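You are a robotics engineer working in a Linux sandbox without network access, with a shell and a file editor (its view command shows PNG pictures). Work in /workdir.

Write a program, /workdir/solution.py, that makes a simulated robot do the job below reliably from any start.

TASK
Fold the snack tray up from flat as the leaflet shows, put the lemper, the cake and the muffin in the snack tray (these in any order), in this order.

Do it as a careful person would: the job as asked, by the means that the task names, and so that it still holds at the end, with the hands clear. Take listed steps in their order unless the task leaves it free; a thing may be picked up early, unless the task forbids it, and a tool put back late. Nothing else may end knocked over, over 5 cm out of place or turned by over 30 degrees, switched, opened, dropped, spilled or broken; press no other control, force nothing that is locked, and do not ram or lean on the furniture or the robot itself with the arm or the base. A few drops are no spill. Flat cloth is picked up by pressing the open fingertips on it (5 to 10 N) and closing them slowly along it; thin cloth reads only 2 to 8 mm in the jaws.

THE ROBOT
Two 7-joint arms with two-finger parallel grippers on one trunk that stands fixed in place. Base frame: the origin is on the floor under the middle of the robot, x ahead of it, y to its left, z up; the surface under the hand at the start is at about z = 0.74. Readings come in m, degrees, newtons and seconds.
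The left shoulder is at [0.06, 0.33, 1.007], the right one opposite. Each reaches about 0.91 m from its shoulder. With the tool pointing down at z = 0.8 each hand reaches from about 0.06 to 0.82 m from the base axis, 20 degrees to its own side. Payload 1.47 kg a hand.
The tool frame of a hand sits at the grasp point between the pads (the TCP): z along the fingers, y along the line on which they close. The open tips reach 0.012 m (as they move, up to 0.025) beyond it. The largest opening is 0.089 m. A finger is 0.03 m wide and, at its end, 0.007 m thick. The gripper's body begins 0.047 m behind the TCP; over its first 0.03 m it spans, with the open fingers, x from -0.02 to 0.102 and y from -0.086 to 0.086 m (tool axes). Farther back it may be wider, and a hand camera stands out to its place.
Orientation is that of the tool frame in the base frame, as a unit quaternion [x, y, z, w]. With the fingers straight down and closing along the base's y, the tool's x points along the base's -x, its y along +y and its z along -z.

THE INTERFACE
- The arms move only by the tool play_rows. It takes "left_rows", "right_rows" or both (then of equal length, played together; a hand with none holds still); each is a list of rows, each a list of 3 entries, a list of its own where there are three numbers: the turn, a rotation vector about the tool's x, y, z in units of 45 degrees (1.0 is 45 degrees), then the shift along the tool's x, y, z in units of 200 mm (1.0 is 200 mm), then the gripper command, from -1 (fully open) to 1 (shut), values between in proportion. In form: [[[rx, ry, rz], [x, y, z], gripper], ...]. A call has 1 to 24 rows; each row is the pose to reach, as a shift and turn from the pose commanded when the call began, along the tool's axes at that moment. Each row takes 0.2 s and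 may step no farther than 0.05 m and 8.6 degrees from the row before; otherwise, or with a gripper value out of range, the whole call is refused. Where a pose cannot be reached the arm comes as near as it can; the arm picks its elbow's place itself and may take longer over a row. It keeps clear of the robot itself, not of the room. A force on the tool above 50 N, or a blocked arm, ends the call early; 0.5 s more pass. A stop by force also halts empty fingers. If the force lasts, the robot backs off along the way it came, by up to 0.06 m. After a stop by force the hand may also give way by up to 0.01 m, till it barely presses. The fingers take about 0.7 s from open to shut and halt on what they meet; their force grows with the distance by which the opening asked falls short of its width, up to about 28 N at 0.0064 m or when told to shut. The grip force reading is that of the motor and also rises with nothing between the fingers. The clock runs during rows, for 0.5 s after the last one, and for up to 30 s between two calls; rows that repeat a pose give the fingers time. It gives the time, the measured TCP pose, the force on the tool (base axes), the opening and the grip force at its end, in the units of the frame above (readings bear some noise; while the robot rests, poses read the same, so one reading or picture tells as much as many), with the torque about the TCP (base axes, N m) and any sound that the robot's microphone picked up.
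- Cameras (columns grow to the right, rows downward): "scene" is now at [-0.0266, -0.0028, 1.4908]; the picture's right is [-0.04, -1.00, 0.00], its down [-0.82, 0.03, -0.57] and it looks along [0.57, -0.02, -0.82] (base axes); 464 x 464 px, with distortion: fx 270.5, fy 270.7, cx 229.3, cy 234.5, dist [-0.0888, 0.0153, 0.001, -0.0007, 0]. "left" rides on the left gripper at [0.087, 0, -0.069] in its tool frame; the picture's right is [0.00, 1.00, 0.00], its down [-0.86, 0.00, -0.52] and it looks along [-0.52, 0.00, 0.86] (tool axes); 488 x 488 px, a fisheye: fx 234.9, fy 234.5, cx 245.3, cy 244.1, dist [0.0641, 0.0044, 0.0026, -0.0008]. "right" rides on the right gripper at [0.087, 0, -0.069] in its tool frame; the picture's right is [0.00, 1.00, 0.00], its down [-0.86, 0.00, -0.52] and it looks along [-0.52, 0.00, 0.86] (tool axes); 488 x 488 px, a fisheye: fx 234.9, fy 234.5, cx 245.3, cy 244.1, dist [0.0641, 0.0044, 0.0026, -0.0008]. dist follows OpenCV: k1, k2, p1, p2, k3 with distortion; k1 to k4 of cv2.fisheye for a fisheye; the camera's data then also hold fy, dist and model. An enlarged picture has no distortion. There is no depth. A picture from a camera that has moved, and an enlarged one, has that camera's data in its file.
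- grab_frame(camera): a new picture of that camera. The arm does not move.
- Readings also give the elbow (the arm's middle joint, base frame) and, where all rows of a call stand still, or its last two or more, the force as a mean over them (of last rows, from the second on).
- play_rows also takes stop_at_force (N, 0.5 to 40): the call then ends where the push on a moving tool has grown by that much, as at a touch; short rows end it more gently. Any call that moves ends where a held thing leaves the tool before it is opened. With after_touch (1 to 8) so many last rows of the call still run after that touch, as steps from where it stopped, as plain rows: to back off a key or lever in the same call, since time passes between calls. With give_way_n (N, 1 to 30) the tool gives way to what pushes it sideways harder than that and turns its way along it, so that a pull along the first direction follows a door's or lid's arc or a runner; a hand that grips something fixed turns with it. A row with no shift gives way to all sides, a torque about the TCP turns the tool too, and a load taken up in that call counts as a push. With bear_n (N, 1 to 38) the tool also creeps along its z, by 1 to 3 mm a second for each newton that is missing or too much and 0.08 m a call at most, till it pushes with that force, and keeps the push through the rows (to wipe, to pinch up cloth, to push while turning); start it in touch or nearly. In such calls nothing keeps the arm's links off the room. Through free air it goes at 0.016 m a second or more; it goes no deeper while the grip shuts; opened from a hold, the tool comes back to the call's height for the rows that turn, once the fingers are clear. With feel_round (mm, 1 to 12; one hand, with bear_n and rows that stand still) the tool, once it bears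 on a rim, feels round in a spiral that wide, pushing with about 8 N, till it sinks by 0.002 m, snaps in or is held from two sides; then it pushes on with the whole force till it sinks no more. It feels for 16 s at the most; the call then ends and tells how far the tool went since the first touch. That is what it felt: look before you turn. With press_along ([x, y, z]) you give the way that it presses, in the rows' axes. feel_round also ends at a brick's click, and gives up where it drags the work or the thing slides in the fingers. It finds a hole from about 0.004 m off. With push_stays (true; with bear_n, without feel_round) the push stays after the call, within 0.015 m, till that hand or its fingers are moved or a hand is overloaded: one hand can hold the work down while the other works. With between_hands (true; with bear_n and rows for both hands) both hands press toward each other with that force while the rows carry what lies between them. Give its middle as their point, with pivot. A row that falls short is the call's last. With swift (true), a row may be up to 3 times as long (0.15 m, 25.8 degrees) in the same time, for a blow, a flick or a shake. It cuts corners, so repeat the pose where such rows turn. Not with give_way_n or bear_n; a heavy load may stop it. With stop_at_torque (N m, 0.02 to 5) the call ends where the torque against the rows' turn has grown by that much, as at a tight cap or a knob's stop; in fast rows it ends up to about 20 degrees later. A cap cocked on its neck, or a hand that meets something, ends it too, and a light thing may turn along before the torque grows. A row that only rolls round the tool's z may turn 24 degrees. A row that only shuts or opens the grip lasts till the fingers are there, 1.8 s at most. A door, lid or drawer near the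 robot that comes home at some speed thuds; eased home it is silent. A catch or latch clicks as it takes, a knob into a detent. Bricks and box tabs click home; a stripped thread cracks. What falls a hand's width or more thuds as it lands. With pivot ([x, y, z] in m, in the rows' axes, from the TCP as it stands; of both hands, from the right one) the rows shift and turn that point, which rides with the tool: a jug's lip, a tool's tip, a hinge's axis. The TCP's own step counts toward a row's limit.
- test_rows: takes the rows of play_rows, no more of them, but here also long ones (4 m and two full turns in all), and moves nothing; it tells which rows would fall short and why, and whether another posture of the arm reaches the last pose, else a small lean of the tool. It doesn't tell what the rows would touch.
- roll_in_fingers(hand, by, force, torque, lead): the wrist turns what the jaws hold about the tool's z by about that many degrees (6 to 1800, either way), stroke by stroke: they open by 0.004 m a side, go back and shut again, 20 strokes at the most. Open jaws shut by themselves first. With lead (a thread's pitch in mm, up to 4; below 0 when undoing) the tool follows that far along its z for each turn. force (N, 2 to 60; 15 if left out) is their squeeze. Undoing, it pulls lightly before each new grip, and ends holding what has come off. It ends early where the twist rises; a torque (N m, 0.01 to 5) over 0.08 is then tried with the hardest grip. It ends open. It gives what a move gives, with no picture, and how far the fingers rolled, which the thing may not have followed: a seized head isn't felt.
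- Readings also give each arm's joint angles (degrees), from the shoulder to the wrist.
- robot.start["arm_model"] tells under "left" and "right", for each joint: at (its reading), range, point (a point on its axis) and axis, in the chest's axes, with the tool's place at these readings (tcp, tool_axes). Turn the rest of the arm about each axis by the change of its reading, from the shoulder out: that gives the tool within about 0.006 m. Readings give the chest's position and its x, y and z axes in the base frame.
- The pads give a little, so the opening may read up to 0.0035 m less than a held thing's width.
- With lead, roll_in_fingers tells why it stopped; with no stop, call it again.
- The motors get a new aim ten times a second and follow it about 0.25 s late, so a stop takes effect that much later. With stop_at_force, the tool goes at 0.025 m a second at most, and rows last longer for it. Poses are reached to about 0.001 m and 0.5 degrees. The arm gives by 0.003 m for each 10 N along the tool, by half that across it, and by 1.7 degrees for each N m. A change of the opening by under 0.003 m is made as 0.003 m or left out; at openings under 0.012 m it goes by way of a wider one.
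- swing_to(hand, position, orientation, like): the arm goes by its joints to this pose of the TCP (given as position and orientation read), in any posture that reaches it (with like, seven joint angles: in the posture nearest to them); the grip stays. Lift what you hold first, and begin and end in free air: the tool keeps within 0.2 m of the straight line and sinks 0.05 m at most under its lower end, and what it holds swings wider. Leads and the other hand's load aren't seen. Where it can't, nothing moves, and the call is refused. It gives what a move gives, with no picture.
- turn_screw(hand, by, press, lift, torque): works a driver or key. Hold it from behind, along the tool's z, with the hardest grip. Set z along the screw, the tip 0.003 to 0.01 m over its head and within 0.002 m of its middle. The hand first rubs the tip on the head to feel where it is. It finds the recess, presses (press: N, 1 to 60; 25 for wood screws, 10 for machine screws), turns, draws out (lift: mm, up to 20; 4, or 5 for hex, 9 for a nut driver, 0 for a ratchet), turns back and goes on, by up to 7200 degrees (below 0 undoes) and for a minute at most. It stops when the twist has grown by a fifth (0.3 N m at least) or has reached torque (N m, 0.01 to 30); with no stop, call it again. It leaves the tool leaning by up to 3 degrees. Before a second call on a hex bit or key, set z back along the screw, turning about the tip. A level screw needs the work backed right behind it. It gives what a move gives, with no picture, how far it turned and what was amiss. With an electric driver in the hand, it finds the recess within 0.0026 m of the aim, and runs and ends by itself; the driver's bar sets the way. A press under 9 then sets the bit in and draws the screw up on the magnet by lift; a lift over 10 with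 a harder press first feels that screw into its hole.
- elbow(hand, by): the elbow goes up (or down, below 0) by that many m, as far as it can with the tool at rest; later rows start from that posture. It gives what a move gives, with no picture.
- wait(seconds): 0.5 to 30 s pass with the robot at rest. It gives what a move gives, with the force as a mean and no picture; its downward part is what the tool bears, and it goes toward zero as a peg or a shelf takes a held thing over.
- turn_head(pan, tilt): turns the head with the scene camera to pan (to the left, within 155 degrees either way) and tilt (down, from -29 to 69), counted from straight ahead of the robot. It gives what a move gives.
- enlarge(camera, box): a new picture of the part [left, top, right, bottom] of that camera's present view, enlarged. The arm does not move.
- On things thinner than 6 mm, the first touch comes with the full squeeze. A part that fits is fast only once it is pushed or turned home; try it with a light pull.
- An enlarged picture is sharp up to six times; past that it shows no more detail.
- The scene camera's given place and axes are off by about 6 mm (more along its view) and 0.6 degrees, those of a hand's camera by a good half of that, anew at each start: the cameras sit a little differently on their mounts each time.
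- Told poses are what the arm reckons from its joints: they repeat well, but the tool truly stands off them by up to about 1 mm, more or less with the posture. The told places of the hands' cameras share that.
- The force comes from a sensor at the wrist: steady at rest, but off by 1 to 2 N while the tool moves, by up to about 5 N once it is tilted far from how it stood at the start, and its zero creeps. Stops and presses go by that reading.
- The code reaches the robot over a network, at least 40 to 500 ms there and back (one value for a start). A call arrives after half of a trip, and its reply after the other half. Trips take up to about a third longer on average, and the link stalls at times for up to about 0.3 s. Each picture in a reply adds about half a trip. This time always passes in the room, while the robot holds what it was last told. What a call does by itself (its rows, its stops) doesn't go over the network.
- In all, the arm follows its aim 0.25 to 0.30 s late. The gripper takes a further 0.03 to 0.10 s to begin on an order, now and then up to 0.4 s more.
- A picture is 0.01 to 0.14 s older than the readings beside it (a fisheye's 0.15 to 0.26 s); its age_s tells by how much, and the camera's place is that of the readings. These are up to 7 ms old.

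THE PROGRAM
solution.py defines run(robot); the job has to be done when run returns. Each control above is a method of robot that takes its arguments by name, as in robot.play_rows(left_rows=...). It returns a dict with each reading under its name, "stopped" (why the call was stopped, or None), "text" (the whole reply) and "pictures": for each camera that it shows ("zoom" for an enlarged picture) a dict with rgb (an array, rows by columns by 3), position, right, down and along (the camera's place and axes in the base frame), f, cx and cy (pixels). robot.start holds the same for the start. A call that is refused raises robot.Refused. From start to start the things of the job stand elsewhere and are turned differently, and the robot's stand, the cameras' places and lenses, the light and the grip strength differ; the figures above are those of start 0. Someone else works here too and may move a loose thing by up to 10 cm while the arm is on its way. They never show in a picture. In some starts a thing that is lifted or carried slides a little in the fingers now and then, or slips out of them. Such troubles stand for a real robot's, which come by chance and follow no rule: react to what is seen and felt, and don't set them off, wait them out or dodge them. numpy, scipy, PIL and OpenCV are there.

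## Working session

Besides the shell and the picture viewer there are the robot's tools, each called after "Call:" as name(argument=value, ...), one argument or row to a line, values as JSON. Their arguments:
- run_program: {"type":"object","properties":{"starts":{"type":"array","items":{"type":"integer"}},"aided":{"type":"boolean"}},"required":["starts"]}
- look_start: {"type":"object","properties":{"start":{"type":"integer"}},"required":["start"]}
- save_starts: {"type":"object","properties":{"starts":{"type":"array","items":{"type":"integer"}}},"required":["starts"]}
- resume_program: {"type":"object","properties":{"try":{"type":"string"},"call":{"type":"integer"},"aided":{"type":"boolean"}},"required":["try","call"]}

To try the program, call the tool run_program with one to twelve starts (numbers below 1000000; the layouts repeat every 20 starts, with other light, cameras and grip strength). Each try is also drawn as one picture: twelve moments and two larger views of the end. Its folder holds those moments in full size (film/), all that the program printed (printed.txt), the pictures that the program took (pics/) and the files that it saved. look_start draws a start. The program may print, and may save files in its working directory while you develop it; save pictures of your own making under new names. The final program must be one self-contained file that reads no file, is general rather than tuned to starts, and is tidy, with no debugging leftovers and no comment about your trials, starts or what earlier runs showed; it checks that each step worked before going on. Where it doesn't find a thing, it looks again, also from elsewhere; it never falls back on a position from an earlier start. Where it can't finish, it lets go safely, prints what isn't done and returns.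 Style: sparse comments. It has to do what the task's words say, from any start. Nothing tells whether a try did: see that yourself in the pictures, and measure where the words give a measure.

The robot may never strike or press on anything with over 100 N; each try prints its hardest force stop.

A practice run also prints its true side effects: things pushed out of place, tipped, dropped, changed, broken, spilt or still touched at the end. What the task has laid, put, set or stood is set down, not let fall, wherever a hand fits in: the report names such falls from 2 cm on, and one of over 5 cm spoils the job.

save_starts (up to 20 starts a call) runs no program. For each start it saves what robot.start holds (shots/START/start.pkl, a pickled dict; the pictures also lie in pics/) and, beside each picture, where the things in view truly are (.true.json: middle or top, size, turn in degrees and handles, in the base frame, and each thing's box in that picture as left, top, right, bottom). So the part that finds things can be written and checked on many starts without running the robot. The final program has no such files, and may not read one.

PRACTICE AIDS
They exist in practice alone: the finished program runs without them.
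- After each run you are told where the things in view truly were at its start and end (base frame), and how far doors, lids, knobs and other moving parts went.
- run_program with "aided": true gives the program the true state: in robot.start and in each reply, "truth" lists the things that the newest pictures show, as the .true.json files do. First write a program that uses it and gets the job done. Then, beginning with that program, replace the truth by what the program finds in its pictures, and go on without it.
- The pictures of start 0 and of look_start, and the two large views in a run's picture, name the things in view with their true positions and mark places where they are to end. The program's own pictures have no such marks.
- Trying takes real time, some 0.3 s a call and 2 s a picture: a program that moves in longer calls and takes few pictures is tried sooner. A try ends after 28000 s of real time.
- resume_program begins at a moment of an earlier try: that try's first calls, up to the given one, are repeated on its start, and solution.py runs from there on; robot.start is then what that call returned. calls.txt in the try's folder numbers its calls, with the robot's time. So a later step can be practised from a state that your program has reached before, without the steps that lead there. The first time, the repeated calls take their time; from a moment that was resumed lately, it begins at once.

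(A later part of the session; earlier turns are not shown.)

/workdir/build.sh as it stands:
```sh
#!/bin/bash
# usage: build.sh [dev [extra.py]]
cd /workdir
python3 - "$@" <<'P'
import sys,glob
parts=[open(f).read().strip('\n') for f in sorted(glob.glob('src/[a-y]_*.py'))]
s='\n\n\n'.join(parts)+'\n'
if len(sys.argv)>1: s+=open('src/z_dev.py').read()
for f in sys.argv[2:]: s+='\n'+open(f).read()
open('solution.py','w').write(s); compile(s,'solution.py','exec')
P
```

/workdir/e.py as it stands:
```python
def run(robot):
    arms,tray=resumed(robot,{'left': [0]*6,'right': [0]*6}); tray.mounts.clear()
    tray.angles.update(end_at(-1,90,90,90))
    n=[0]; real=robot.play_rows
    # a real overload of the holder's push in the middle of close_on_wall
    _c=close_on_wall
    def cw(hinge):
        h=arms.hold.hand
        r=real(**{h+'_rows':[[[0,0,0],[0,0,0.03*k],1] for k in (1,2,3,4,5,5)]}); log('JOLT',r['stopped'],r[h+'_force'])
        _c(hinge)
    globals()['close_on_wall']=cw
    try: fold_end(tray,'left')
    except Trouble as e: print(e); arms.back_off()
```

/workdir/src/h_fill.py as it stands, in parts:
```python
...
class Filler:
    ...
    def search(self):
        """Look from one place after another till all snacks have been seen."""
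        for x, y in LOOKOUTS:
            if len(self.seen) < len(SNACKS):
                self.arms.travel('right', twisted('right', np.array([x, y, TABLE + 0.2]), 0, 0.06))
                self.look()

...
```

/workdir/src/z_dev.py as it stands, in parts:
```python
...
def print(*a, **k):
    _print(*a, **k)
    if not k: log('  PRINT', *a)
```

Call:
resume_program(
  try="062_start21",
  call=245,
  aided=true,
)

```text
start 21: the program ran to its end; ended at 555 s after 59 calls; force stops 1, the hardest at 60 N; side effects: none; picture: runs/064_start21/film.png
truly, at the start (base frame, m): snack tray middle [0.442, 0.268, 0.741], turned -75.0 degrees; lemper middle [0.334, -0.109, 0.766], turned 10.0 degrees; snack tray inside top [0.446, 0.269, 0.743], turned -75.0 degrees; cake middle [0.41, -0.092, 0.765], turned -75.0 degrees; muffin middle [0.485, -0.076, 0.767], turned -78.0 degrees; cake board middle [0.41, -0.092, 0.744], turned -78.0 degrees; snack tray left outer wall middle [0.411, 0.386, 0.741], turned to 0.0 degrees (shut 90.0, open 0.0); snack tray back wall middle [0.52, 0.288, 0.741], turned to -0.0 degrees (shut 90.0, open 0.0); snack tray left back ear middle [0.488, 0.403, 0.741], turned to 0.0 degrees (shut 90.0, open 0.0); snack tray left wall top middle [0.404, 0.413, 0.741], turned to -0.0 degrees (shut 90.0, open 0.0); snack tray front wall middle [0.364, 0.247, 0.741], turned to -0.0 degrees (shut 90.0, open 0.0); tray leaflet middle [0.657, 0.426, 0.873], turned -85.0 degrees; snack tray left front ear middle [0.335, 0.363, 0.741], turned to -0.0 degrees (shut 90.0, open 0.0); snack tray left inner wall middle [0.397, 0.439, 0.741], turned to -0.0 degrees (shut 90.0, open 0.0); snack tray right outer wall middle [0.473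, 0.149, 0.741], turned to 0.0 degrees (shut 90.0, open 0.0); snack tray right back ear middle [0.549, 0.172, 0.741], turned to -0.0 degrees (shut 90.0, open 0.0)
truly, at the end (base frame, m): snack tray middle [0.431, 0.168, 0.741], turned -85.0 degrees; lemper middle [0.334, -0.109, 0.766], turned 10.0 degrees; snack tray inside top [0.435, 0.168, 0.743], turned -85.0 degrees; cake middle [0.41, -0.092, 0.765], turned -75.0 degrees; muffin middle [0.485, -0.076, 0.767], turned -78.0 degrees; snack tray left wall top middle [0.422, 0.263, 0.79], turned to 89.5 degrees (shut 90.0, open 0.0); snack tray left inner wall middle [0.422, 0.259, 0.766], turned to 89.7 degrees (shut 90.0, open 0.0); snack tray left outer wall middle [0.421, 0.266, 0.766], turned to 89.4 degrees (shut 90.0, open 0.0); snack tray left back ear middle [0.454, 0.266, 0.765], turned to 89.5 degrees (shut 90.0, open 0.0); snack tray back wall middle [0.487, 0.173, 0.766], turned to 89.4 degrees (shut 90.0, open 0.0); snack tray front wall middle [0.374, 0.163, 0.766], turned to 89.4 degrees (shut 90.0, open 0.0); cake board middle [0.41, -0.092, 0.744], turned -78.0 degrees; snack tray right wall top middle [0.439, 0.073, 0.79], turned to 83.1 degrees (shut 90.0, open 0.0); snack tray right inner wall middle [0.439, 0.077, 0.767], turned to 96.0 degrees (shut 90.0, open 0.0); snack tray right outer wall middle [0.44, 0.07, 0.766], turned to 89.4 degrees (shut 90.0, open 0.0); snack tray right back ear middle [0.471, 0.076, 0.765], turned to 89.5 degrees (shut 90.0, open 0.0)
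truly, parts that move: snack tray left outer wall turns from 90 (shut) to 0 (open) degrees: 0 at the start, 0 to 90.4 on the way, 89.4 at the end; snack tray back wall turns from 90 (shut) to 0 (open) degrees: -0 at the start, -0 to 161.1 on the way, 89.4 at the end; snack tray left back ear turns from 90 (shut) to 0 (open) degrees: 0 at the start, -78.9 to 156 on the way, 89.5 at the end; snack tray left wall top turns from 90 (shut) to 0 (open) degrees: -0 at the start, -0 to 98.7 on the way, 89.5 at the end; snack tray front wall turns from 90 (shut) to 0 (open) degrees: -0 at the start, -0 to 161.5 on the way, 89.4 at the end; snack tray left front ear turns from 90 (shut) to 0 (open) degrees: -0 at the start, -78.9 to 157.3 on the way, 89.5 at the end; snack tray left inner wall turns from 90 (shut) to 0 (open) degrees: -0 at the start, -0 to 109.9 on the way, 89.7 at the end; snack tray right outer wall turns from 90 (shut) to 0 (open) degrees: 0 at the start, 0 to 90.5 on the way, 89.4 at the end
```

```bash
cd /workdir && tail -42 runs/064_start21/trace.txt | sed -E 's/ tilt 0//; s/\[ +/[/g; s/ +\]/]/g; s/  +/ /g; s/, /,/g; s/fold_end//; s/W [0-9]+\/[0-9]+ //; s/ R 90\/90 [0-9\/]+//; s/OTHER \[[^]]*\]/O/; s/ q\[[^]]*\]//g' | cut -c1-200
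```

```text
#19 487.9 .lift_edge.bear L [180.1 -0.7 17.9] w31.5 g4.7 F[-0.6,8.6,1.5] | [0.43 0.168 96.] L 79/79 1/8/8 O F[-0.4,-2.9,28.0]
#20 489.5 .lift_edge.bear L [178. -0.9 23.9] w31.5 g4.6 F[-2.1,7.7,2.0] | [0.43 0.168 96.] L 79/79 1/11/11 O F[-0.5,-2.9,28.1]
#21 491.1 .lift_edge.bear L [174.6 -0.5 29.8] w31.2 g4.5 F[-0.5,7.6,2.5] | [0.43 0.168 96.] L 79/79 1/16/15 O F[-0.6,-2.8,27.9]
#22 492.6 .lift_edge.bear L [169.9 -0.8 35.8] w31.2 g4.0 F[-1.0,7.1,3.8] | [0.43 0.168 96.] L 79/79 -0/18/23 O F[-0.5,-2.9,28.2]
#23 494.2 .lift_edge.bear L [164.2 -0.6 40.9] w31.2 g3.3 F[-1.4,6.7,5.4] | [0.43 0.168 96.] L 79/79 -0/18/32 O F[-0.3,-3.0,28.2]
#24 497.0 .lift_edge L [194.2 -0.6 31.6] w30.0 g0.1 F[0.2,-0.3,0.3] | [0.43 0.168 96.] L 79/79 1/4/11 O F[-0.1,-2.7,27.6]
#25 498.0 .roll_end L [218.1 -1.1 28.4] w0.0 g22.9 F[-0.2,-0.4,0.4] | [0.43 0.168 96.] L 79/79 1/4/11 O F[-0.6,-4.0,29.0]
#26 499.2 .roll_end L [213.4 -1.1 6.] w0.0 g22.5 F[0.2,-0.1,0.5] | [0.43 0.168 96.] L 79/79 1/4/11 O F[-0.8,-3.9,28.1]
#27 502.8 .roll_end L [87.3 -1. 72.6] w0.0 g23.1 F[0.1,0.8,2.3] | [0.43 0.168 96.] L 79/87 66/47/33 O F[-0.6,-3.7,28.0]
#28 504.0 .roll_end L [94.2 -5.7 68.5] w27.9 g0.7 F[-0.7,0.2,2.3] | [0.43 0.168 96.] L 79/88 78/41/28 O F[-0.6,-3.7,28.2]
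#29 505.4 .roll_end L [100.5 -16.1 60.4] w56.4 g1.2 F[0.1,-0.3,2.7] | [0.43 0.168 96.] L 89/89 85/42/28 O F[-0.6,-3.9,28.4]
#30 506.8 .roll_end L [96.6 -25.8 54.5] w56.4 g0.6 F[-0.8,-0.2,2.6] | [0.43 0.168 96.] L 90/90 90/46/30 O F[-0.4,-3.7,28.1]
#31 508.0 .roll_end L [95.4 -31. 48.] w56.4 g1.0 F[-1.1,-0.4,2.5] | [0.43 0.168 96.] L 90/90 90/57/31 O F[-0.4,-3.9,28.3]
#32 509.6 .roll_end L [85.3 -32.1 40.7] w31.5 g0.4 F[0.5,0.2,2.1] | [0.43 0.168 96.] L 89/89 88/84/27 O F[-0.5,-3.6,27.7]
#33 512.2 .roll_end L [84.5 -31.2 5.8] w31.9 g0.4 F[0.2,-1.3,2.2] | [0.43 0.168 96.] L 90/90 90/99/55 O F[-0.6,-3.8,28.5]
JOLT stopped in row 4 (right hand): the force on the tool passed its limit at 60 N (the readings are from after the stop); the commanded pose is now the measured one [-0.4,-1.1,3.8]
#34 515.3 .cw.close_on_wall L [94.6 -31.7 6.8] w9.1 g16.6 F[-0.1,3.2,-0.9] | [0.43 0.169 96.] tilt 1 L 90/90 90/70/110
#35 516.1 .cw.close_on_wall.renew.press.bear R [-46. -2. 5.6] w0.0 g22.1 F[0.1,-0.4,2.5] | [0.43 0.169 96.] L 90/90 90/78/101 STOP row 2 (left hand): the held thing left the tool; the commanded p
#36 517.6 .cw.close_on_wall.renew.press.bear R [-45.7 -2.7 4.7] w0.0 g21.8 F[-8.3,-9.5,28.3] | [0.431 0.17 96.] L 90/90 90/79/100
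#37 519.0 .cw.close_on_wall.renew.press.bear R [-45.7 -2.6 4.9] w0.0 g22.0 F[-0.4,-2.1,26.9] | [0.431 0.17 96.] L 90/90 90/79/100
#38 520.4 .cw.close_on_wall.renew.press.bear R [-45.6 -2.6 4.9] w0.0 g22.2 F[-0.5,-4.9,28.1] | [0.431 0.17 96.] L 90/90 90/79/100
#39 521.4 .cw.close_on_wall L [95. -30.5 8.2] w9.1 g27.8 F[0.0,3.7,1.8] | [0.431 0.17 96.] L 90/90 90/80/100 O F[-0.4,-5.0,28.0] HEARD click,click
#40 523.0 .release R [-45.5 -2.8 5.2] w0.0 g22.1 F[-0.8,-1.1,5.3] | [0.431 0.169 96.] L 90/90 90/80/100
#41 524.2 .release.rise R [-44.9 -1.5 17.7] w0.0 g22.8 F[0.4,-0.5,0.3] | [0.432 0.168 96.] L 90/90 90/80/100
#42 525.3 .release.rise R [-45.1 -2.7 86.5] w0.0 g23.1 F[0.2,0.1,0.5] | [0.431 0.168 96.] L 90/90 90/80/100
#43 527.9 .lock_end.travel.turn_for.aside R [-261.5 78.3 145.9] w0.0 g23.2 F[0.1,-0.1,0.3] | [0.431 0.168 96.] L 90/90 90/80/100
#44 534.3 .lock_end.travel.turn_for.swing R [-262.3 78.8 145.1] w0.0 g22.1 F[0.0,-0.2,0.1] | [0.431 0.168 96.] L 90/90 90/80/100
#45 536.9 .lock_end.travel R [35.4 43.7 89.] w0.0 g22.6 F[0.4,-0.2,0.4] | [0.431 0.168 96.] L 90/90 90/80/100
#46 538.5 .lock_end R [94.8 33.1 69.2] w0.0 g22.6 F[0.1,-0.2,0.2] | [0.431 0.168 96.] L 90/90 90/80/100
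#47 540.0 .lock_end.press.bear R [94.7 33.2 59.1] w0.0 g23.3 F[0.3,-0.8,4.6] | [0.431 0.169 96.] L 90/90 90/80/100 O F[-2.2,-0.1,5.9]
#48 541.3 .lock_end.press.bear R [96. 32.9 58.8] w0.0 g21.3 F[-3.5,-7.8,20.6] | [0.431 0.169 96.] L 90/90 90/81/100
#49 542.7 .lock_end.grip L [95.3 -29. 8.2] w35.2 g0.0 F[0.3,-0.6,0.1] | [0.431 0.169 95.] tilt 3 L 90/90 89/88/92 O F[-1.7,-1.7,19.0]
#50 543.9 .lock_end.aside.rise L [94. -28.7 22.8] w35.2 g0.0 F[0.3,-0.4,0.0] | [0.431 0.17 95.] tilt 3 L 90/90 89/88/91 O F[-1.7,-1.7,19.2]
#51 544.9 .lock_end.aside.rise L [93.5 -28.3 85.6] w35.2 g0.0 F[0.1,-0.4,-0.1] | [0.431 0.17 95.] tilt 3 L 90/90 89/89/90 O F[-1.4,-1.4,18.8]
#52 547.3 .lock_end.aside L [270.8 26.5 145.5] w35.2 g0.0 F[0.5,-0.5,0.0] | [0.431 0.17 95.] tilt 3 L 90/90 89/89/90 O F[-1.6,-1.5,19.0]
#53 548.5 .lock_end.aside.rise R [94.3 34.5 58.6] w0.0 g22.0 F[0.1,1.3,2.2] | [0.431 0.168 95.] L 90/90 90/90/90
#54 549.4 .lock_end.aside.rise R [94.2 34.3 88.3] w0.0 g22.6 F[0.2,0.1,0.5] | [0.431 0.168 95.] L 90/90 89/90/90
#55 552.0 .lock_end.aside R [-264.1 74.3 145.2] w0.0 g23.2 F[0.3,0.1,0.1] | [0.431 0.168 95.] L 90/90 89/90/90
#56 553.9 .look.travel L [58.7 -0.4 105.1] w35.2 g0.0 F[0.4,-0.4,-0.1] | [0.431 0.168 95.] L 90/90 89/90/90
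 FIT @58 err [-0.2 0.3] 0.6 agree 0.76 moved 1.3 seen L 89/89 90/90/90 R 90/89 90/90/90 | [0.431 0.168 95.] W 89/89 L 90/90 89/90/90
 SHAPE @58 [0,-4391,-4861,-5852,-6375,-3970,-2082]
 FIT @58 err [-0.2 0.3] 0.6 agree 0.76 moved 1.3 seen L 89/89 90/90/90 R 90/89 90/90/90 | [0.431 0.168 95.] W 89/89 L 90/90 89/90/90
```

```bash
cd /workdir && cat > slip.py <<'E'
import sys,re,glob,numpy as np
for pre in sys.argv[1:]:
  for r in sorted(glob.glob(f'runs/{pre}_*')):
    out=[];cur=None
    for l in open(r+'/trace.txt'):
        m=re.match(r'  COVER @\d+ (\w+) ([\d.]+)',l)
        if m:
            if cur!=m[1][:3]: out.append('| '+m[1][:3])
            cur=m[1][:3]; out.append(f'c{m[2]}')
            if last:
                z=float(re.search(r' R \[([^]]*)\]',last)[1].split()[2]); f=re.search(cur+r'\[([^]]*)\]y(-?\d+)t(\d+)',last)
                out.append(f'dz{float(f[1].split(",")[2])-z:.0f}t{f[3]}')
        if l.startswith('#') and ' R [' in l:
            last=l
            if 'set_down' in l and 'STOP' in l: out.append('land%.0f'%float(re.search(r' R \[([^]]*)\]',l)[1].split()[2]))
    print(r[5:],*out)
E
python3 slip.py 059 061 062 | cut -c1-200; grep -A14 -m1 "transfer.pick.travel" runs/062_start20/trace.txt | sed -E 's/ q\[[^]]*\]//; s/work.fill._fill.fill.//' | cut -c1-220
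```

```text
059_start0 | cak c0.89 dz11t0 c0.93 dz12t1 land7 | lem c0.71 dz13t0 c0.69 dz13t0 | muf c0.79 dz13t0 c0.77 dz14t0
059_start19
059_start3 | cak c0.89 dz11t0 c0.88 dz11t0 | lem c0.76 dz13t0 c0.65 dz10t0 land10 | muf c0.80 dz14t0 c0.87 dz14t0 land7
059_start4 | cak c0.89 dz10t0 c0.93 dz10t0 land7 | lem c0.60 dz12t0 c0.65 dz10t0 land10 | muf c0.62 dz9t1 c0.64 dz8t1 land8
059_start6 | cak c0.87 dz12t0 c0.95 dz11t0 land7 | lem c0.69 dz13t0 c0.63 dz8t0 land11 | muf c0.78 dz14t0 c0.81 dz14t0
059_start7 | cak c0.90 dz11t0 c0.95 dz12t0 land7 | lem c0.76 dz14t0 c0.74 dz13t0 land6 | muf c0.84 dz14t0 c0.81 dz14t1
059_start8
059_start9 | cak c0.93 dz12t0 c0.97 dz12t1 | lem c0.64 dz13t0 c0.69 dz13t0 land7 | muf c0.83 dz14t0 c0.88 dz14t1
061_start11 | cak c0.92 dz10t0 c0.96 dz11t1 land8 | lem c0.63 dz14t1 c0.70 dz13t1 | muf c0.87 dz14t0 c0.88 dz14t0
061_start12 | cak c0.91 dz11t0 c0.92 dz11t0 | lem c0.61 dz13t0 c0.69 dz12t0 land8 | muf c0.83 dz14t0 c0.89 dz14t0
061_start13 | cak c0.85 dz10t0 c0.89 dz10t0 land8 | lem c0.73 dz13t0 c0.76 dz13t0 land7 | muf c0.80 dz13t0 c0.81 dz14t0 land7
061_start15 | cak c0.94 dz11t0 c0.95 dz11t0 | lem c0.64 dz12t0 c0.75 dz13t0 land7 | muf c0.88 dz14t0 c0.92 dz14t0
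061_start16 | cak c0.68 dz11t0 c0.97 dz11t0 land8 | lem c0.57 dz12t0 c0.75 dz12t0 land8 | muf c0.84 dz13t0 c0.88 dz13t1 land7
061_start17 | cak c0.91 dz10t0 c0.93 dz11t0 land8 | lem c0.62 dz13t0 c0.74 dz12t0 land7 | muf c0.85 dz13t0 c0.86 dz13t1 land8
061_start18 | cak c0.92 dz11t0 c0.94 dz12t0 land7 | lem c0.65 dz13t0 c0.74 dz12t0 land7 | muf c0.86 dz13t0 c0.77 dz14t0 land7
061_start19 | cak c0.93 dz11t0 c0.85 dz11t0 | lem c0.64 dz12t0 c0.74 dz12t0 land8 | muf c0.80 dz14t1 c0.88 dz14t1
061_start8 | cak c0.95 dz11t0 c0.95 dz11t0 land7 | lem c0.71 dz13t0 c0.75 dz13t0 land11 | muf c0.85 dz14t0 c0.85 dz14t0
062_start20 | cak c0.90 dz11t0 c0.90 dz10t0 land8 | lem c0.72 dz13t0 c0.71 dz13t0 | muf c0.84 dz14t0 c0.82 dz14t0
062_start21
062_start22 | cak c0.87 dz10t0 c0.93 dz11t1 | lem c0.68 dz13t0 c0.73 dz13t0 | muf c0.84 dz14t0 c0.91 dz14t0
062_start23 | cak c0.90 dz11t0 c0.90 dz11t1 land8 | lem c0.62 dz12t0 c0.72 dz12t0 land8 | muf c0.86 dz13t0 c0.89 dz13t1 land7
062_start24 | cak c0.86 dz11t0 c0.95 dz11t0 land7 | lem c0.55 dz10t0 c0.67 dz10t0 land10 | muf c0.79 dz13t0 c0.83 dz14t1
062_start25 | cak c0.91 dz10t0 c0.95 dz10t0 land8 | lem c0.67 dz13t0 c0.71 dz12t0 land8 | muf c0.77 dz14t0 c0.82 dz14t0 land7
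062_start26 | cak c0.84 dz10t0 c0.91 dz10t0 land8 | lem c0.71 dz12t0 c0.72 dz13t1 land8 | muf c0.75 dz12t0 c0.79 dz12t0 land7
062_start27 | cak c0.91 dz11t0 c0.96 dz10t0 land8 | lem c0.69 dz13t0 c0.71 dz13t1 | muf c0.85 dz13t0 c0.82 dz14t0
062_start28 | cak c0.91 dz11t0 c0.95 dz11t0 land8 | lem c0.66 dz13t0 c0.72 dz13t0 land7 | muf c0.82 dz14t0 c0.78 dz13t1 land7
062_start29 | cak c0.91 dz11t0 c0.96 dz11t0 land7 | lem c0.73 dz14t0 c0.74 dz13t1 | muf c0.84 dz14t0 c0.87 dz14t0
062_start30 | cak c0.94 dz11t0 c0.97 dz12t0 land8 | lem c0.70 dz12t0 c0.73 dz13t0 land7 | muf c0.85 dz12t0 c0.81 dz12t0 land7
062_start34 | cak c0.94 dz12t0 c0.96 dz11t1 land7 | lem c0.62 dz13t0 c0.70 dz12t0 land7 | muf c0.78 dz12t0 c0.84 dz13t0 land8
#280 570.6 transfer.pick.travel.turn_for.aside R [-268.3   93.5  149. ] w59.9 g0.1 F[-0.4, 0.2, 0.3] | cak[495, -259, 25]y89t0 lem[573, -264, 26]y174t0 muf[418, -253, 27]y86t0
#281 573.1 transfer.pick.travel.turn_for.swing R [-267.8   92.2  149.3] w59.9 g0.0 F[0.2, 0.1, 0.2] | cak[495, -259, 25]y89t0 lem[573, -264, 26]y174t0 muf[418, -253, 27]y86t0
#282 575.1 transfer.pick.travel R [-345.2  -21.1   55.3] w44.0 g0.1 F[-0.1, 0.3, 0.7] | cak[495, -259, 25]y89t0 lem[573, -264, 26]y174t0 muf[418, -253, 27]y86t0
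  SIGHT @284 cak f9 m0.98 err [0.1 3.1] 1
  SIGHT @284 lem f9 m0.88 err [-2.8  2.4] -7
  SIGHT @284 muf f9 m0.95 err [-0.  -0.3] 0
#285 577.9 transfer.pick R [-344.4  -21.2   55.3] w44.0 g0.1 F[0.1, -0.2, 0.3] | cak[495, -259, 25]y89t0 lem[573, -264, 26]y174t0 muf[418, -253, 27]y86t0
#286 583.5 transfer.pick R [-343.9  -20.7   13.2] w44.0 g0.1 F[0.0, -0.2, 0.2] | cak[495, -259, 25]y89t0 lem[573, -264, 26]y174t0 muf[418, -253, 27]y86t0
  SIGHT @288 cak f9 m0.94 err [0.2 5.5] 0 inhand [2.  0.4]
#289 587.3 transfer.pick R [-345.1  -20.8   14. ] w28.1 g1.9 F[-0.2, 0.0, 0.3] | cak[495, -259, 25]y91t0 lem[573, -264, 26]y174t0 muf[418, -253, 27]y86t0
#290 588.9 transfer R [-344.4  -20.9   24.3] w28.1 g1.4 F[-0.2, 0.2, -0.4] | cak[495, -258, 35]y90t0 lem[573, -264, 26]y174t0 muf[418, -253, 27]y86t0
#291 590.5 transfer.carry R [-344.5  -21.1   72.4] w28.1 g1.3 F[-0.1, 0.4, -0.6] | cak[495, -258, 83]y91t0 lem[573, -264, 26]y174t0 muf[418, -253, 27]y86t0
  COVER @293 cake 0.90
#294 597.7 transfer.carry R [-67.3  -5.   72.1] w28.1 g1.0 F[0.1, -0.2, -0.4] | cak[473, 20, 83]y16t0 lem[573, -264, 26]y174t0 muf[418, -253, 27]y86t0
#295 599.5 transfer.carry R [-8.8 -1.3 72.6] w28.1 g2.0 F[0.0, 0.2, 0.0] | cak[468, 79, 83]y1t0 lem[573, -264, 26]y174t0 muf[418, -253, 27]y86t0
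```

```bash
cd /workdir && ./build.sh dev
```

```text
(no output)
```

Call:
run_program(
  starts=[31,32,33,35,36,37,38,39,40,41,42,43],
)

```text
start 31: the program ran to its end; ended at 760 s after 395 calls; force stops 0; side effects: none; picture: runs/065_start31/film.png
truly, at the start (base frame, m): snack tray middle [0.48, 0.211, 0.741], turned 33.0 degrees; lemper middle [0.585, -0.124, 0.766], turned -64.0 degrees; snack tray inside top [0.478, 0.215, 0.743], turned 33.0 degrees; cake middle [0.622, -0.193, 0.765], turned -149.0 degrees; muffin middle [0.658, -0.261, 0.767], turned -152.0 degrees; snack tray left outer wall middle [0.377, 0.145, 0.741], turned to 0.0 degrees (shut 90.0, open 0.0); snack tray left front ear middle [0.423, 0.08, 0.741], turned to -0.0 degrees (shut 90.0, open 0.0); snack tray left wall top middle [0.354, 0.13, 0.741], turned to -0.0 degrees (shut 90.0, open 0.0); snack tray front wall middle [0.524, 0.144, 0.741], turned to -0.0 degrees (shut 90.0, open 0.0); snack tray left inner wall middle [0.332, 0.115, 0.741], turned to -0.0 degrees (shut 90.0, open 0.0); snack tray left back ear middle [0.337, 0.213, 0.741], turned to 0.0 degrees (shut 90.0, open 0.0); snack tray back wall middle [0.436, 0.279, 0.741], turned to -0.0 degrees (shut 90.0, open 0.0); cake board middle [0.622, -0.193, 0.744], turned -152.0 degrees; snack tray right outer wall middle [0.583, 0.278, 0.741], turned to 0.0 degrees (shut 90.0, open 0.0); snack tray right front ear middle [0.623, 0.21, 0.741], turned to 0.0 degrees (shut 90.0, open 0.0); snack tray right back ear middle [0.537, 0.343, 0.741], turned to -0.0 degrees (shut 90.0, open 0.0)
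truly, at the end (base frame, m): snack tray middle [0.437, 0.167, 0.741], turned 95.0 degrees; lemper middle [0.433, 0.212, 0.76], turned 6.0 degrees; snack tray inside top [0.433, 0.167, 0.743], turned 95.0 degrees; cake middle [0.435, 0.159, 0.759], turned -174.0 degrees; muffin middle [0.442, 0.116, 0.761], turned -102.0 degrees; snack tray right wall top middle [0.428, 0.262, 0.79], turned to 84.0 degrees (shut 90.0, open 0.0); snack tray left wall top middle [0.446, 0.073, 0.79], turned to 86.6 degrees (shut 90.0, open 0.0); snack tray left back ear middle [0.414, 0.07, 0.764], turned to 89.5 degrees (shut 90.0, open 0.0); snack tray right outer wall middle [0.428, 0.266, 0.766], turned to 89.4 degrees (shut 90.0, open 0.0); snack tray right inner wall middle [0.429, 0.258, 0.767], turned to 95.1 degrees (shut 90.0, open 0.0); snack tray left outer wall middle [0.447, 0.069, 0.766], turned to 89.4 degrees (shut 90.0, open 0.0); snack tray left inner wall middle [0.446, 0.076, 0.766], turned to 92.6 degrees (shut 90.0, open 0.0); snack tray back wall middle [0.381, 0.162, 0.766], turned to 89.4 degrees (shut 90.0, open 0.0); cake board middle [0.622, -0.193, 0.744], turned -152.0 degrees; snack tray front wall middle [0.494, 0.173, 0.766], turned to 89.4 degrees (shut 90.0, open 0.0); tray leaflet middle [0.79, 0.359, 0.873], turned -87.0 degrees
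truly, parts that move: snack tray left outer wall turns from 90 (shut) to 0 (open) degrees: 0 at the start, 0 to 90 on the way, 89.4 at the end; snack tray left front ear turns from 90 (shut) to 0 (open) degrees: -0 at the start, -78.9 to 158 on the way, 89.5 at the end; snack tray left wall top turns from 90 (shut) to 0 (open) degrees: -0 at the start, -0 to 98.1 on the way, 86.6 at the end; snack tray front wall turns from 90 (shut) to 0 (open) degrees: -0 at the start, -0 to 161.2 on the way, 89.4 at the end; snack tray left inner wall turns from 90 (shut) to 0 (open) degrees: -0 at the start, -0 to 102.9 on the way, 92.6 at the end; snack tray left back ear turns from 90 (shut) to 0 (open) degrees: 0 at the start, -78.9 to 158.6 on the way, 89.5 at the end; snack tray back wall turns from 90 (shut) to 0 (open) degrees: -0 at the start, -0 to 161.5 on the way, 89.4 at the end; snack tray right outer wall turns from 90 (shut) to 0 (open) degrees: 0 at the start, 0 to 90.5 on the way, 89.4 at the end
The tray is folded and the snacks are in it.

start 32: the program ran to its end; ended at 893 s after 437 calls; force stops 1, the hardest at 50 N; side effects: none; picture: runs/065_start32/film.png
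truly, at the start (base frame, m): snack tray middle [0.372, 0.129, 0.741], turned -141.0 degrees; lemper middle [0.348, -0.107, 0.766], turned -53.0 degrees; snack tray inside top [0.374, 0.126, 0.743], turned -141.0 degrees; cake middle [0.397, -0.167, 0.765], turned -138.0 degrees; muffin middle [0.446, -0.227, 0.767], turned -141.0 degrees; snack tray left back ear middle [0.514, 0.144, 0.741], turned to 0.0 degrees (shut 90.0, open 0.0); snack tray left outer wall middle [0.466, 0.207, 0.741], turned to 0.0 degrees (shut 90.0, open 0.0); snack tray left wall top middle [0.487, 0.224, 0.741], turned to -0.0 degrees (shut 90.0, open 0.0); snack tray left inner wall middle [0.508, 0.241, 0.741], turned to -0.0 degrees (shut 90.0, open 0.0); snack tray back wall middle [0.423, 0.067, 0.741], turned to -0.0 degrees (shut 90.0, open 0.0); snack tray left front ear middle [0.413, 0.266, 0.741], turned to -0.0 degrees (shut 90.0, open 0.0); snack tray front wall middle [0.32, 0.191, 0.741], turned to -0.0 degrees (shut 90.0, open 0.0); tray leaflet middle [0.695, 0.339, 0.873], turned -85.0 degrees; snack tray right back ear middle [0.33, -0.008, 0.741], turned to -0.0 degrees (shut 90.0, open 0.0); snack tray right outer wall middle [0.277, 0.051, 0.741], turned to 0.0 degrees (shut 90.0, open 0.0); cake board middle [0.397, -0.167, 0.744], turned -141.0 degrees
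truly, at the end (base frame, m): snack tray middle [0.411, 0.182, 0.741], turned -81.0 degrees; lemper middle [0.405, 0.226, 0.76], turned 10.0 degrees; snack tray inside top [0.415, 0.182, 0.743], turned -81.0 degrees; cake middle [0.411, 0.171, 0.759], turned -171.0 degrees; muffin middle [0.419, 0.129, 0.761], turned -102.0 degrees; cake board middle [0.397, -0.167, 0.744], turned -141.0 degrees; snack tray right wall top middle [0.427, 0.088, 0.79], turned to 82.5 degrees (shut 90.0, open 0.0); snack tray left wall top middle [0.396, 0.276, 0.79], turned to 86.8 degrees (shut 90.0, open 0.0); snack tray right front ear middle [0.395, 0.082, 0.764], turned to 89.5 degrees (shut 90.0, open 0.0); snack tray right outer wall middle [0.427, 0.084, 0.766], turned to 89.4 degrees (shut 90.0, open 0.0); snack tray right inner wall middle [0.426, 0.091, 0.767], turned to 96.6 degrees (shut 90.0, open 0.0); snack tray left outer wall middle [0.395, 0.279, 0.766], turned to 89.4 degrees (shut 90.0, open 0.0); snack tray left back ear middle [0.428, 0.281, 0.764], turned to 89.5 degrees (shut 90.0, open 0.0); snack tray left inner wall middle [0.397, 0.272, 0.766], turned to 92.3 degrees (shut 90.0, open 0.0); snack tray left front ear middle [0.364, 0.27, 0.764], turned to 89.5 degrees (shut 90.0, open 0.0); snack tray front wall middle [0.355, 0.172, 0.766], turned to 89.4 degrees (shut 90.0, open 0.0)
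truly, parts that move: snack tray left back ear turns from 90 (shut) to 0 (open) degrees: 0 at the start, -78.9 to 157.9 on the way, 89.5 at the end; snack tray left outer wall turns from 90 (shut) to 0 (open) degrees: 0 at the start, 0 to 90.5 on the way, 89.4 at the end; snack tray left wall top turns from 90 (shut) to 0 (open) degrees: -0 at the start, -0 to 99.4 on the way, 86.8 at the end; snack tray left inner wall turns from 90 (shut) to 0 (open) degrees: -0 at the start, -0 to 107.8 on the way, 92.3 at the end; snack tray back wall turns from 90 (shut) to 0 (open) degrees: -0 at the start, -0 to 161.1 on the way, 89.4 at the end; snack tray left front ear turns from 90 (shut) to 0 (open) degrees: -0 at the start, -78.9 to 157 on the way, 89.5 at the end; snack tray front wall turns from 90 (shut) to 0 (open) degrees: -0 at the start, -0 to 161.6 on the way, 89.4 at the end; snack tray right back ear turns from 90 (shut) to 0 (open) degrees: -0 at the start, -78.9 to 155.8 on the way, 89.5 at the end
Trouble with the near wall: the wall does not stand.
The tray is folded and the snacks are in it.

start 33: the program ran to its end; ended at 700 s after 360 calls; force stops 0; side effects: none; picture: runs/065_start33/film.png
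truly, at the start (base frame, m): snack tray middle [0.474, 0.124, 0.741], turned -105.0 degrees; lemper middle [0.638, -0.244, 0.766], turned 146.0 degrees; snack tray inside top [0.478, 0.123, 0.743], turned -105.0 degrees; cake middle [0.572, -0.202, 0.765], turned 61.0 degrees; muffin middle [0.507, -0.161, 0.767], turned 58.0 degrees; snack tray front wall middle [0.396, 0.145, 0.741], turned to -0.0 degrees (shut 90.0, open 0.0); cake board middle [0.572, -0.202, 0.744], turned 58.0 degrees; snack tray left front ear middle [0.428, 0.26, 0.741], turned to -0.0 degrees (shut 90.0, open 0.0); snack tray left outer wall middle [0.505, 0.243, 0.741], turned to 0.0 degrees (shut 90.0, open 0.0); snack tray right inner wall middle [0.43, -0.047, 0.741], turned to -0.0 degrees (shut 90.0, open 0.0); snack tray left wall top middle [0.512, 0.269, 0.741], turned to -0.0 degrees (shut 90.0, open 0.0); snack tray left inner wall middle [0.519, 0.295, 0.741], turned to -0.0 degrees (shut 90.0, open 0.0); snack tray right wall top middle [0.436, -0.021, 0.741], turned to -0.0 degrees (shut 90.0, open 0.0); snack tray back wall middle [0.552, 0.104, 0.741], turned to -0.0 degrees (shut 90.0, open 0.0); snack tray left back ear middle [0.581, 0.22, 0.741], turned to 0.0 degrees (shut 90.0, open 0.0); snack tray right front ear middle [0.367, 0.029, 0.741], turned to 0.0 degrees (shut 90.0, open 0.0)
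truly, at the end (base frame, m): snack tray middle [0.453, 0.164, 0.741], turned -86.0 degrees; lemper middle [0.45, 0.21, 0.76], turned -176.0 degrees; snack tray inside top [0.457, 0.164, 0.743], turned -86.0 degrees; cake middle [0.451, 0.155, 0.759], turned 3.0 degrees; muffin middle [0.457, 0.111, 0.761], turned 93.0 degrees; snack tray left wall top middle [0.447, 0.259, 0.79], turned to 87.7 degrees (shut 90.0, open 0.0); snack tray right wall top middle [0.459, 0.069, 0.79], turned to 84.2 degrees (shut 90.0, open 0.0); snack tray right front ear middle [0.427, 0.067, 0.764], turned to 89.5 degrees (shut 90.0, open 0.0); snack tray left outer wall middle [0.447, 0.262, 0.766], turned to 89.4 degrees (shut 90.0, open 0.0); snack tray right outer wall middle [0.459, 0.065, 0.766], turned to 89.4 degrees (shut 90.0, open 0.0); snack tray left inner wall middle [0.447, 0.255, 0.766], turned to 91.4 degrees (shut 90.0, open 0.0); snack tray right inner wall middle [0.459, 0.072, 0.767], turned to 94.9 degrees (shut 90.0, open 0.0); cake board middle [0.572, -0.202, 0.744], turned 58.0 degrees; snack tray front wall middle [0.396, 0.16, 0.766], turned to 89.4 degrees (shut 90.0, open 0.0); snack tray back wall middle [0.51, 0.167, 0.766], turned to 89.4 degrees (shut 90.0, open 0.0); tray leaflet middle [0.745, 0.269, 0.873], turned -76.0 degrees
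truly, parts that move: snack tray front wall turns from 90 (shut) to 0 (open) degrees: -0 at the start, -0 to 161.5 on the way, 89.4 at the end; snack tray left front ear turns from 90 (shut) to 0 (open) degrees: -0 at the start, -78.9 to 157.1 on the way, 89.5 at the end; snack tray left outer wall turns from 90 (shut) to 0 (open) degrees: 0 at the start, 0 to 89.8 on the way, 89.4 at the end; snack tray right inner wall turns from 90 (shut) to 0 (open) degrees: -0 at the start, -0 to 109.7 on the way, 94.9 at the end; snack tray left wall top turns from 90 (shut) to 0 (open) degrees: -0 at the start, -0 to 98.7 on the way, 87.7 at the end; snack tray left inner wall turns from 90 (shut) to 0 (open) degrees: -0 at the start, -0 to 107.8 on the way, 91.4 at the end; snack tray right wall top turns from 90 (shut) to 0 (open) degrees: -0 at the start, -0 to 94.3 on the way, 84.2 at the end; snack tray back wall turns from 90 (shut) to 0 (open) degrees: -0 at the start, -0 to 161.1 on the way, 89.4 at the end
The tray is folded and the snacks are in it.

start 35: the program ran to its end; ended at 750 s after 410 calls; force stops 0; side effects: none; picture: runs/065_start35/film.png
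truly, at the start (base frame, m): snack tray middle [0.466, 0.274, 0.741], turned -85.0 degrees; lemper middle [0.485, -0.25, 0.766], turned 87.0 degrees; snack tray inside top [0.47, 0.274, 0.743], turned -85.0 degrees; cake middle [0.487, -0.172, 0.765], turned 2.0 degrees; muffin middle [0.489, -0.095, 0.767], turned -1.0 degrees; cake board middle [0.487, -0.172, 0.744], turned -1.0 degrees; snack tray right front ear middle [0.397, 0.148, 0.741], turned to 0.0 degrees (shut 90.0, open 0.0); snack tray right inner wall middle [0.481, 0.097, 0.741], turned to -0.0 degrees (shut 90.0, open 0.0); snack tray front wall middle [0.386, 0.267, 0.741], turned to -0.0 degrees (shut 90.0, open 0.0); snack tray right outer wall middle [0.477, 0.151, 0.741], turned to 0.0 degrees (shut 90.0, open 0.0); snack tray right wall top middle [0.479, 0.124, 0.741], turned to -0.0 degrees (shut 90.0, open 0.0); sieve disc middle [0.545, -0.385, 0.75], turned -90.0 degrees; snack tray right back ear middle [0.555, 0.161, 0.741], turned to -0.0 degrees (shut 90.0, open 0.0); snack tray back wall middle [0.547, 0.28, 0.741], turned to -0.0 degrees (shut 90.0, open 0.0); snack tray left front ear middle [0.377, 0.386, 0.741], turned to -0.0 degrees (shut 90.0, open 0.0); snack tray left outer wall middle [0.456, 0.396, 0.741], turned to 0.0 degrees (shut 90.0, open 0.0)
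truly, at the end (base frame, m): snack tray middle [0.425, 0.167, 0.741], turned -84.0 degrees; lemper middle [0.422, 0.212, 0.76], turned -174.0 degrees; snack tray inside top [0.429, 0.168, 0.743], turned -84.0 degrees; cake middle [0.423, 0.158, 0.759], turned 6.0 degrees; muffin middle [0.432, 0.114, 0.761], turned 66.0 degrees; cake board middle [0.487, -0.172, 0.744], turned -1.0 degrees; snack tray left wall top middle [0.415, 0.262, 0.79], turned to 90.4 degrees (shut 90.0, open 0.0); snack tray right wall top middle [0.434, 0.073, 0.79], turned to 83.6 degrees (shut 90.0, open 0.0); snack tray left outer wall middle [0.414, 0.265, 0.766], turned to 89.4 degrees (shut 90.0, open 0.0); snack tray left inner wall middle [0.415, 0.258, 0.766], turned to 88.8 degrees (shut 90.0, open 0.0); snack tray right outer wall middle [0.435, 0.069, 0.766], turned to 89.4 degrees (shut 90.0, open 0.0); snack tray right inner wall middle [0.434, 0.077, 0.767], turned to 95.4 degrees (shut 90.0, open 0.0); snack tray front wall middle [0.368, 0.162, 0.766], turned to 89.4 degrees (shut 90.0, open 0.0); snack tray back wall middle [0.481, 0.173, 0.766], turned to 89.4 degrees (shut 90.0, open 0.0); sieve disc middle [0.545, -0.385, 0.75], turned -90.0 degrees; tray leaflet middle [0.753, 0.312, 0.873], turned -70.0 degrees
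truly, parts that move: snack tray right front ear turns from 90 (shut) to 0 (open) degrees: 0 at the start, -78.9 to 157.6 on the way, 89.5 at the end; snack tray right inner wall turns from 90 (shut) to 0 (open) degrees: -0 at the start, -0 to 109.6 on the way, 95.4 at the end; snack tray front wall turns from 90 (shut) to 0 (open) degrees: -0 at the start, -0 to 161.5 on the way, 89.4 at the end; snack tray right outer wall turns from 90 (shut) to 0 (open) degrees: 0 at the start, 0 to 90 on the way, 89.4 at the end; snack tray right wall top turns from 90 (shut) to 0 (open) degrees: -0 at the start, -0 to 95.4 on the way, 83.6 at the end; snack tray right back ear turns from 90 (shut) to 0 (open) degrees: -0 at the start, -78.9 to 159 on the way, 89.5 at the end; snack tray back wall turns from 90 (shut) to 0 (open) degrees: -0 at the start, -0 to 161.2 on the way, 89.4 at the end; snack tray left front ear turns from 90 (shut) to 0 (open) degrees: -0 at the start, -78.9 to 158 on the way, 89.5 at the end
Trying again: the lemper is not between the fingers.
The tray is folded and the snacks are in it.

start 36: the program ran to its end; ended at 856 s after 391 calls; force stops 0; side effects: none; picture: runs/065_start36/film.png
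truly, at the start (base frame, m): snack tray middle [0.464, 0.262, 0.741], turned 85.0 degrees; lemper middle [0.616, -0.05, 0.766], turned -142.0 degrees; snack tray inside top [0.46, 0.262, 0.743], turned 85.0 degrees; cake middle [0.556, -0.1, 0.765], turned 133.0 degrees; muffin middle [0.497, -0.15, 0.767], turned 130.0 degrees; cake board middle [0.556, -0.1, 0.744], turned 130.0 degrees; snack tray back wall middle [0.384, 0.269, 0.741], turned to -0.0 degrees (shut 90.0, open 0.0); sieve disc middle [0.595, -0.285, 0.75], turned -90.0 degrees; snack tray left back ear middle [0.374, 0.15, 0.741], turned to 0.0 degrees (shut 90.0, open 0.0); snack tray left inner wall middle [0.448, 0.086, 0.741], turned to -0.0 degrees (shut 90.0, open 0.0); snack tray right back ear middle [0.396, 0.388, 0.741], turned to -0.0 degrees (shut 90.0, open 0.0); snack tray left outer wall middle [0.453, 0.14, 0.741], turned to 0.0 degrees (shut 90.0, open 0.0); snack tray right outer wall middle [0.475, 0.384, 0.741], turned to 0.0 degrees (shut 90.0, open 0.0); snack tray left wall top middle [0.45, 0.112, 0.741], turned to -0.0 degrees (shut 90.0, open 0.0); snack tray front wall middle [0.544, 0.254, 0.741], turned to -0.0 degrees (shut 90.0, open 0.0); snack tray right wall top middle [0.478, 0.411, 0.741], turned to -0.0 degrees (shut 90.0, open 0.0)
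truly, at the end (base frame, m): snack tray middle [0.428, 0.169, 0.741], turned 95.0 degrees; lemper middle [0.426, 0.21, 0.76], turned 5.0 degrees; snack tray inside top [0.424, 0.168, 0.743], turned 95.0 degrees; cake middle [0.428, 0.159, 0.759], turned -175.0 degrees; muffin middle [0.435, 0.114, 0.761], turned 166.0 degrees; snack tray right wall top middle [0.419, 0.264, 0.79], turned to 85.7 degrees (shut 90.0, open 0.0); snack tray left wall top middle [0.437, 0.074, 0.79], turned to 85.1 degrees (shut 90.0, open 0.0); snack tray right outer wall middle [0.419, 0.267, 0.766], turned to 89.4 degrees (shut 90.0, open 0.0); snack tray right inner wall middle [0.42, 0.26, 0.766], turned to 93.4 degrees (shut 90.0, open 0.0); snack tray left outer wall middle [0.438, 0.071, 0.766], turned to 89.4 degrees (shut 90.0, open 0.0); snack tray left inner wall middle [0.437, 0.078, 0.767], turned to 94.0 degrees (shut 90.0, open 0.0); cake board middle [0.556, -0.1, 0.744], turned 130.0 degrees; snack tray back wall middle [0.372, 0.163, 0.766], turned to 89.4 degrees (shut 90.0, open 0.0); snack tray front wall middle [0.485, 0.174, 0.766], turned to 89.4 degrees (shut 90.0, open 0.0); sieve disc middle [0.595, -0.285, 0.75], turned -90.0 degrees; tray leaflet middle [0.776, 0.41, 0.873], turned -108.0 degrees
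truly, parts that move: snack tray back wall turns from 90 (shut) to 0 (open) degrees: -0 at the start, -0 to 161.6 on the way, 89.4 at the end; snack tray left back ear turns from 90 (shut) to 0 (open) degrees: 0 at the start, -78.9 to 154 on the way, 89.5 at the end; snack tray left inner wall turns from 90 (shut) to 0 (open) degrees: -0 at the start, -0 to 102.8 on the way, 94 at the end; snack tray right back ear turns from 90 (shut) to 0 (open) degrees: -0 at the start, -78.9 to 156.4 on the way, 89.5 at the end; snack tray left outer wall turns from 90 (shut) to 0 (open) degrees: 0 at the start, 0 to 89.9 on the way, 89.4 at the end; snack tray right outer wall turns from 90 (shut) to 0 (open) degrees: 0 at the start, 0 to 90.5 on the way, 89.4 at the end; snack tray left wall top turns from 90 (shut) to 0 (open) degrees: -0 at the start, -0 to 94.9 on the way, 85.1 at the end; snack tray front wall turns from 90 (shut) to 0 (open) degrees: -0 at the start, -0 to 161.1 on the way, 89.4 at the end
The tray is folded and the snacks are in it.

start 37: the program ran to its end; ended at 759 s after 364 calls; force stops 0; side effects: none; picture: runs/065_start37/film.png
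truly, at the start (base frame, m): snack tray middle [0.389, 0.193, 0.741], turned 106.0 degrees; lemper middle [0.484, -0.169, 0.766], turned -119.0 degrees; snack tray inside top [0.385, 0.192, 0.743], turned 106.0 degrees; cake middle [0.448, -0.238, 0.765], turned 156.0 degrees; muffin middle [0.413, -0.306, 0.767], turned 153.0 degrees; cake board middle [0.448, -0.238, 0.744], turned 153.0 degrees; sieve disc middle [0.545, -0.435, 0.75], turned -90.0 degrees; pulp bag middle [0.685, -0.435, 0.772], turned -90.0 degrees; snack tray front wall middle [0.467, 0.216, 0.741], turned to -0.0 degrees (shut 90.0, open 0.0); snack tray back wall middle [0.312, 0.171, 0.741], turned to -0.0 degrees (shut 90.0, open 0.0); snack tray left outer wall middle [0.424, 0.076, 0.741], turned to 0.0 degrees (shut 90.0, open 0.0); snack tray left front ear middle [0.499, 0.101, 0.741], turned to -0.0 degrees (shut 90.0, open 0.0); snack tray right outer wall middle [0.355, 0.311, 0.741], turned to 0.0 degrees (shut 90.0, open 0.0); snack tray right front ear middle [0.432, 0.33, 0.741], turned to 0.0 degrees (shut 90.0, open 0.0); snack tray left wall top middle [0.431, 0.05, 0.741], turned to -0.0 degrees (shut 90.0, open 0.0); snack tray left back ear middle [0.347, 0.057, 0.741], turned to 0.0 degrees (shut 90.0, open 0.0)
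truly, at the end (base frame, m): snack tray middle [0.423, 0.163, 0.741], turned 94.0 degrees; lemper middle [0.421, 0.207, 0.76], turned 4.0 degrees; snack tray inside top [0.419, 0.163, 0.743], turned 94.0 degrees; cake middle [0.422, 0.154, 0.759], turned -176.0 degrees; muffin middle [0.428, 0.11, 0.761], turned -159.0 degrees; snack tray right wall top middle [0.416, 0.258, 0.79], turned to 89.7 degrees (shut 90.0, open 0.0); snack tray left wall top middle [0.43, 0.068, 0.79], turned to 82.2 degrees (shut 90.0, open 0.0); cake board middle [0.448, -0.238, 0.744], turned 153.0 degrees; snack tray right outer wall middle [0.416, 0.262, 0.766], turned to 89.4 degrees (shut 90.0, open 0.0); snack tray right inner wall middle [0.417, 0.254, 0.766], turned to 89.5 degrees (shut 90.0, open 0.0); snack tray left outer wall middle [0.43, 0.065, 0.766], turned to 89.4 degrees (shut 90.0, open 0.0); snack tray left inner wall middle [0.43, 0.072, 0.767], turned to 96.8 degrees (shut 90.0, open 0.0); snack tray back wall middle [0.367, 0.159, 0.766], turned to 89.4 degrees (shut 90.0, open 0.0); snack tray front wall middle [0.48, 0.167, 0.766], turned to 89.4 degrees (shut 90.0, open 0.0); tray leaflet middle [0.714, 0.234, 0.873], turned -96.0 degrees; sieve disc middle [0.545, -0.435, 0.75], turned -90.0 degrees
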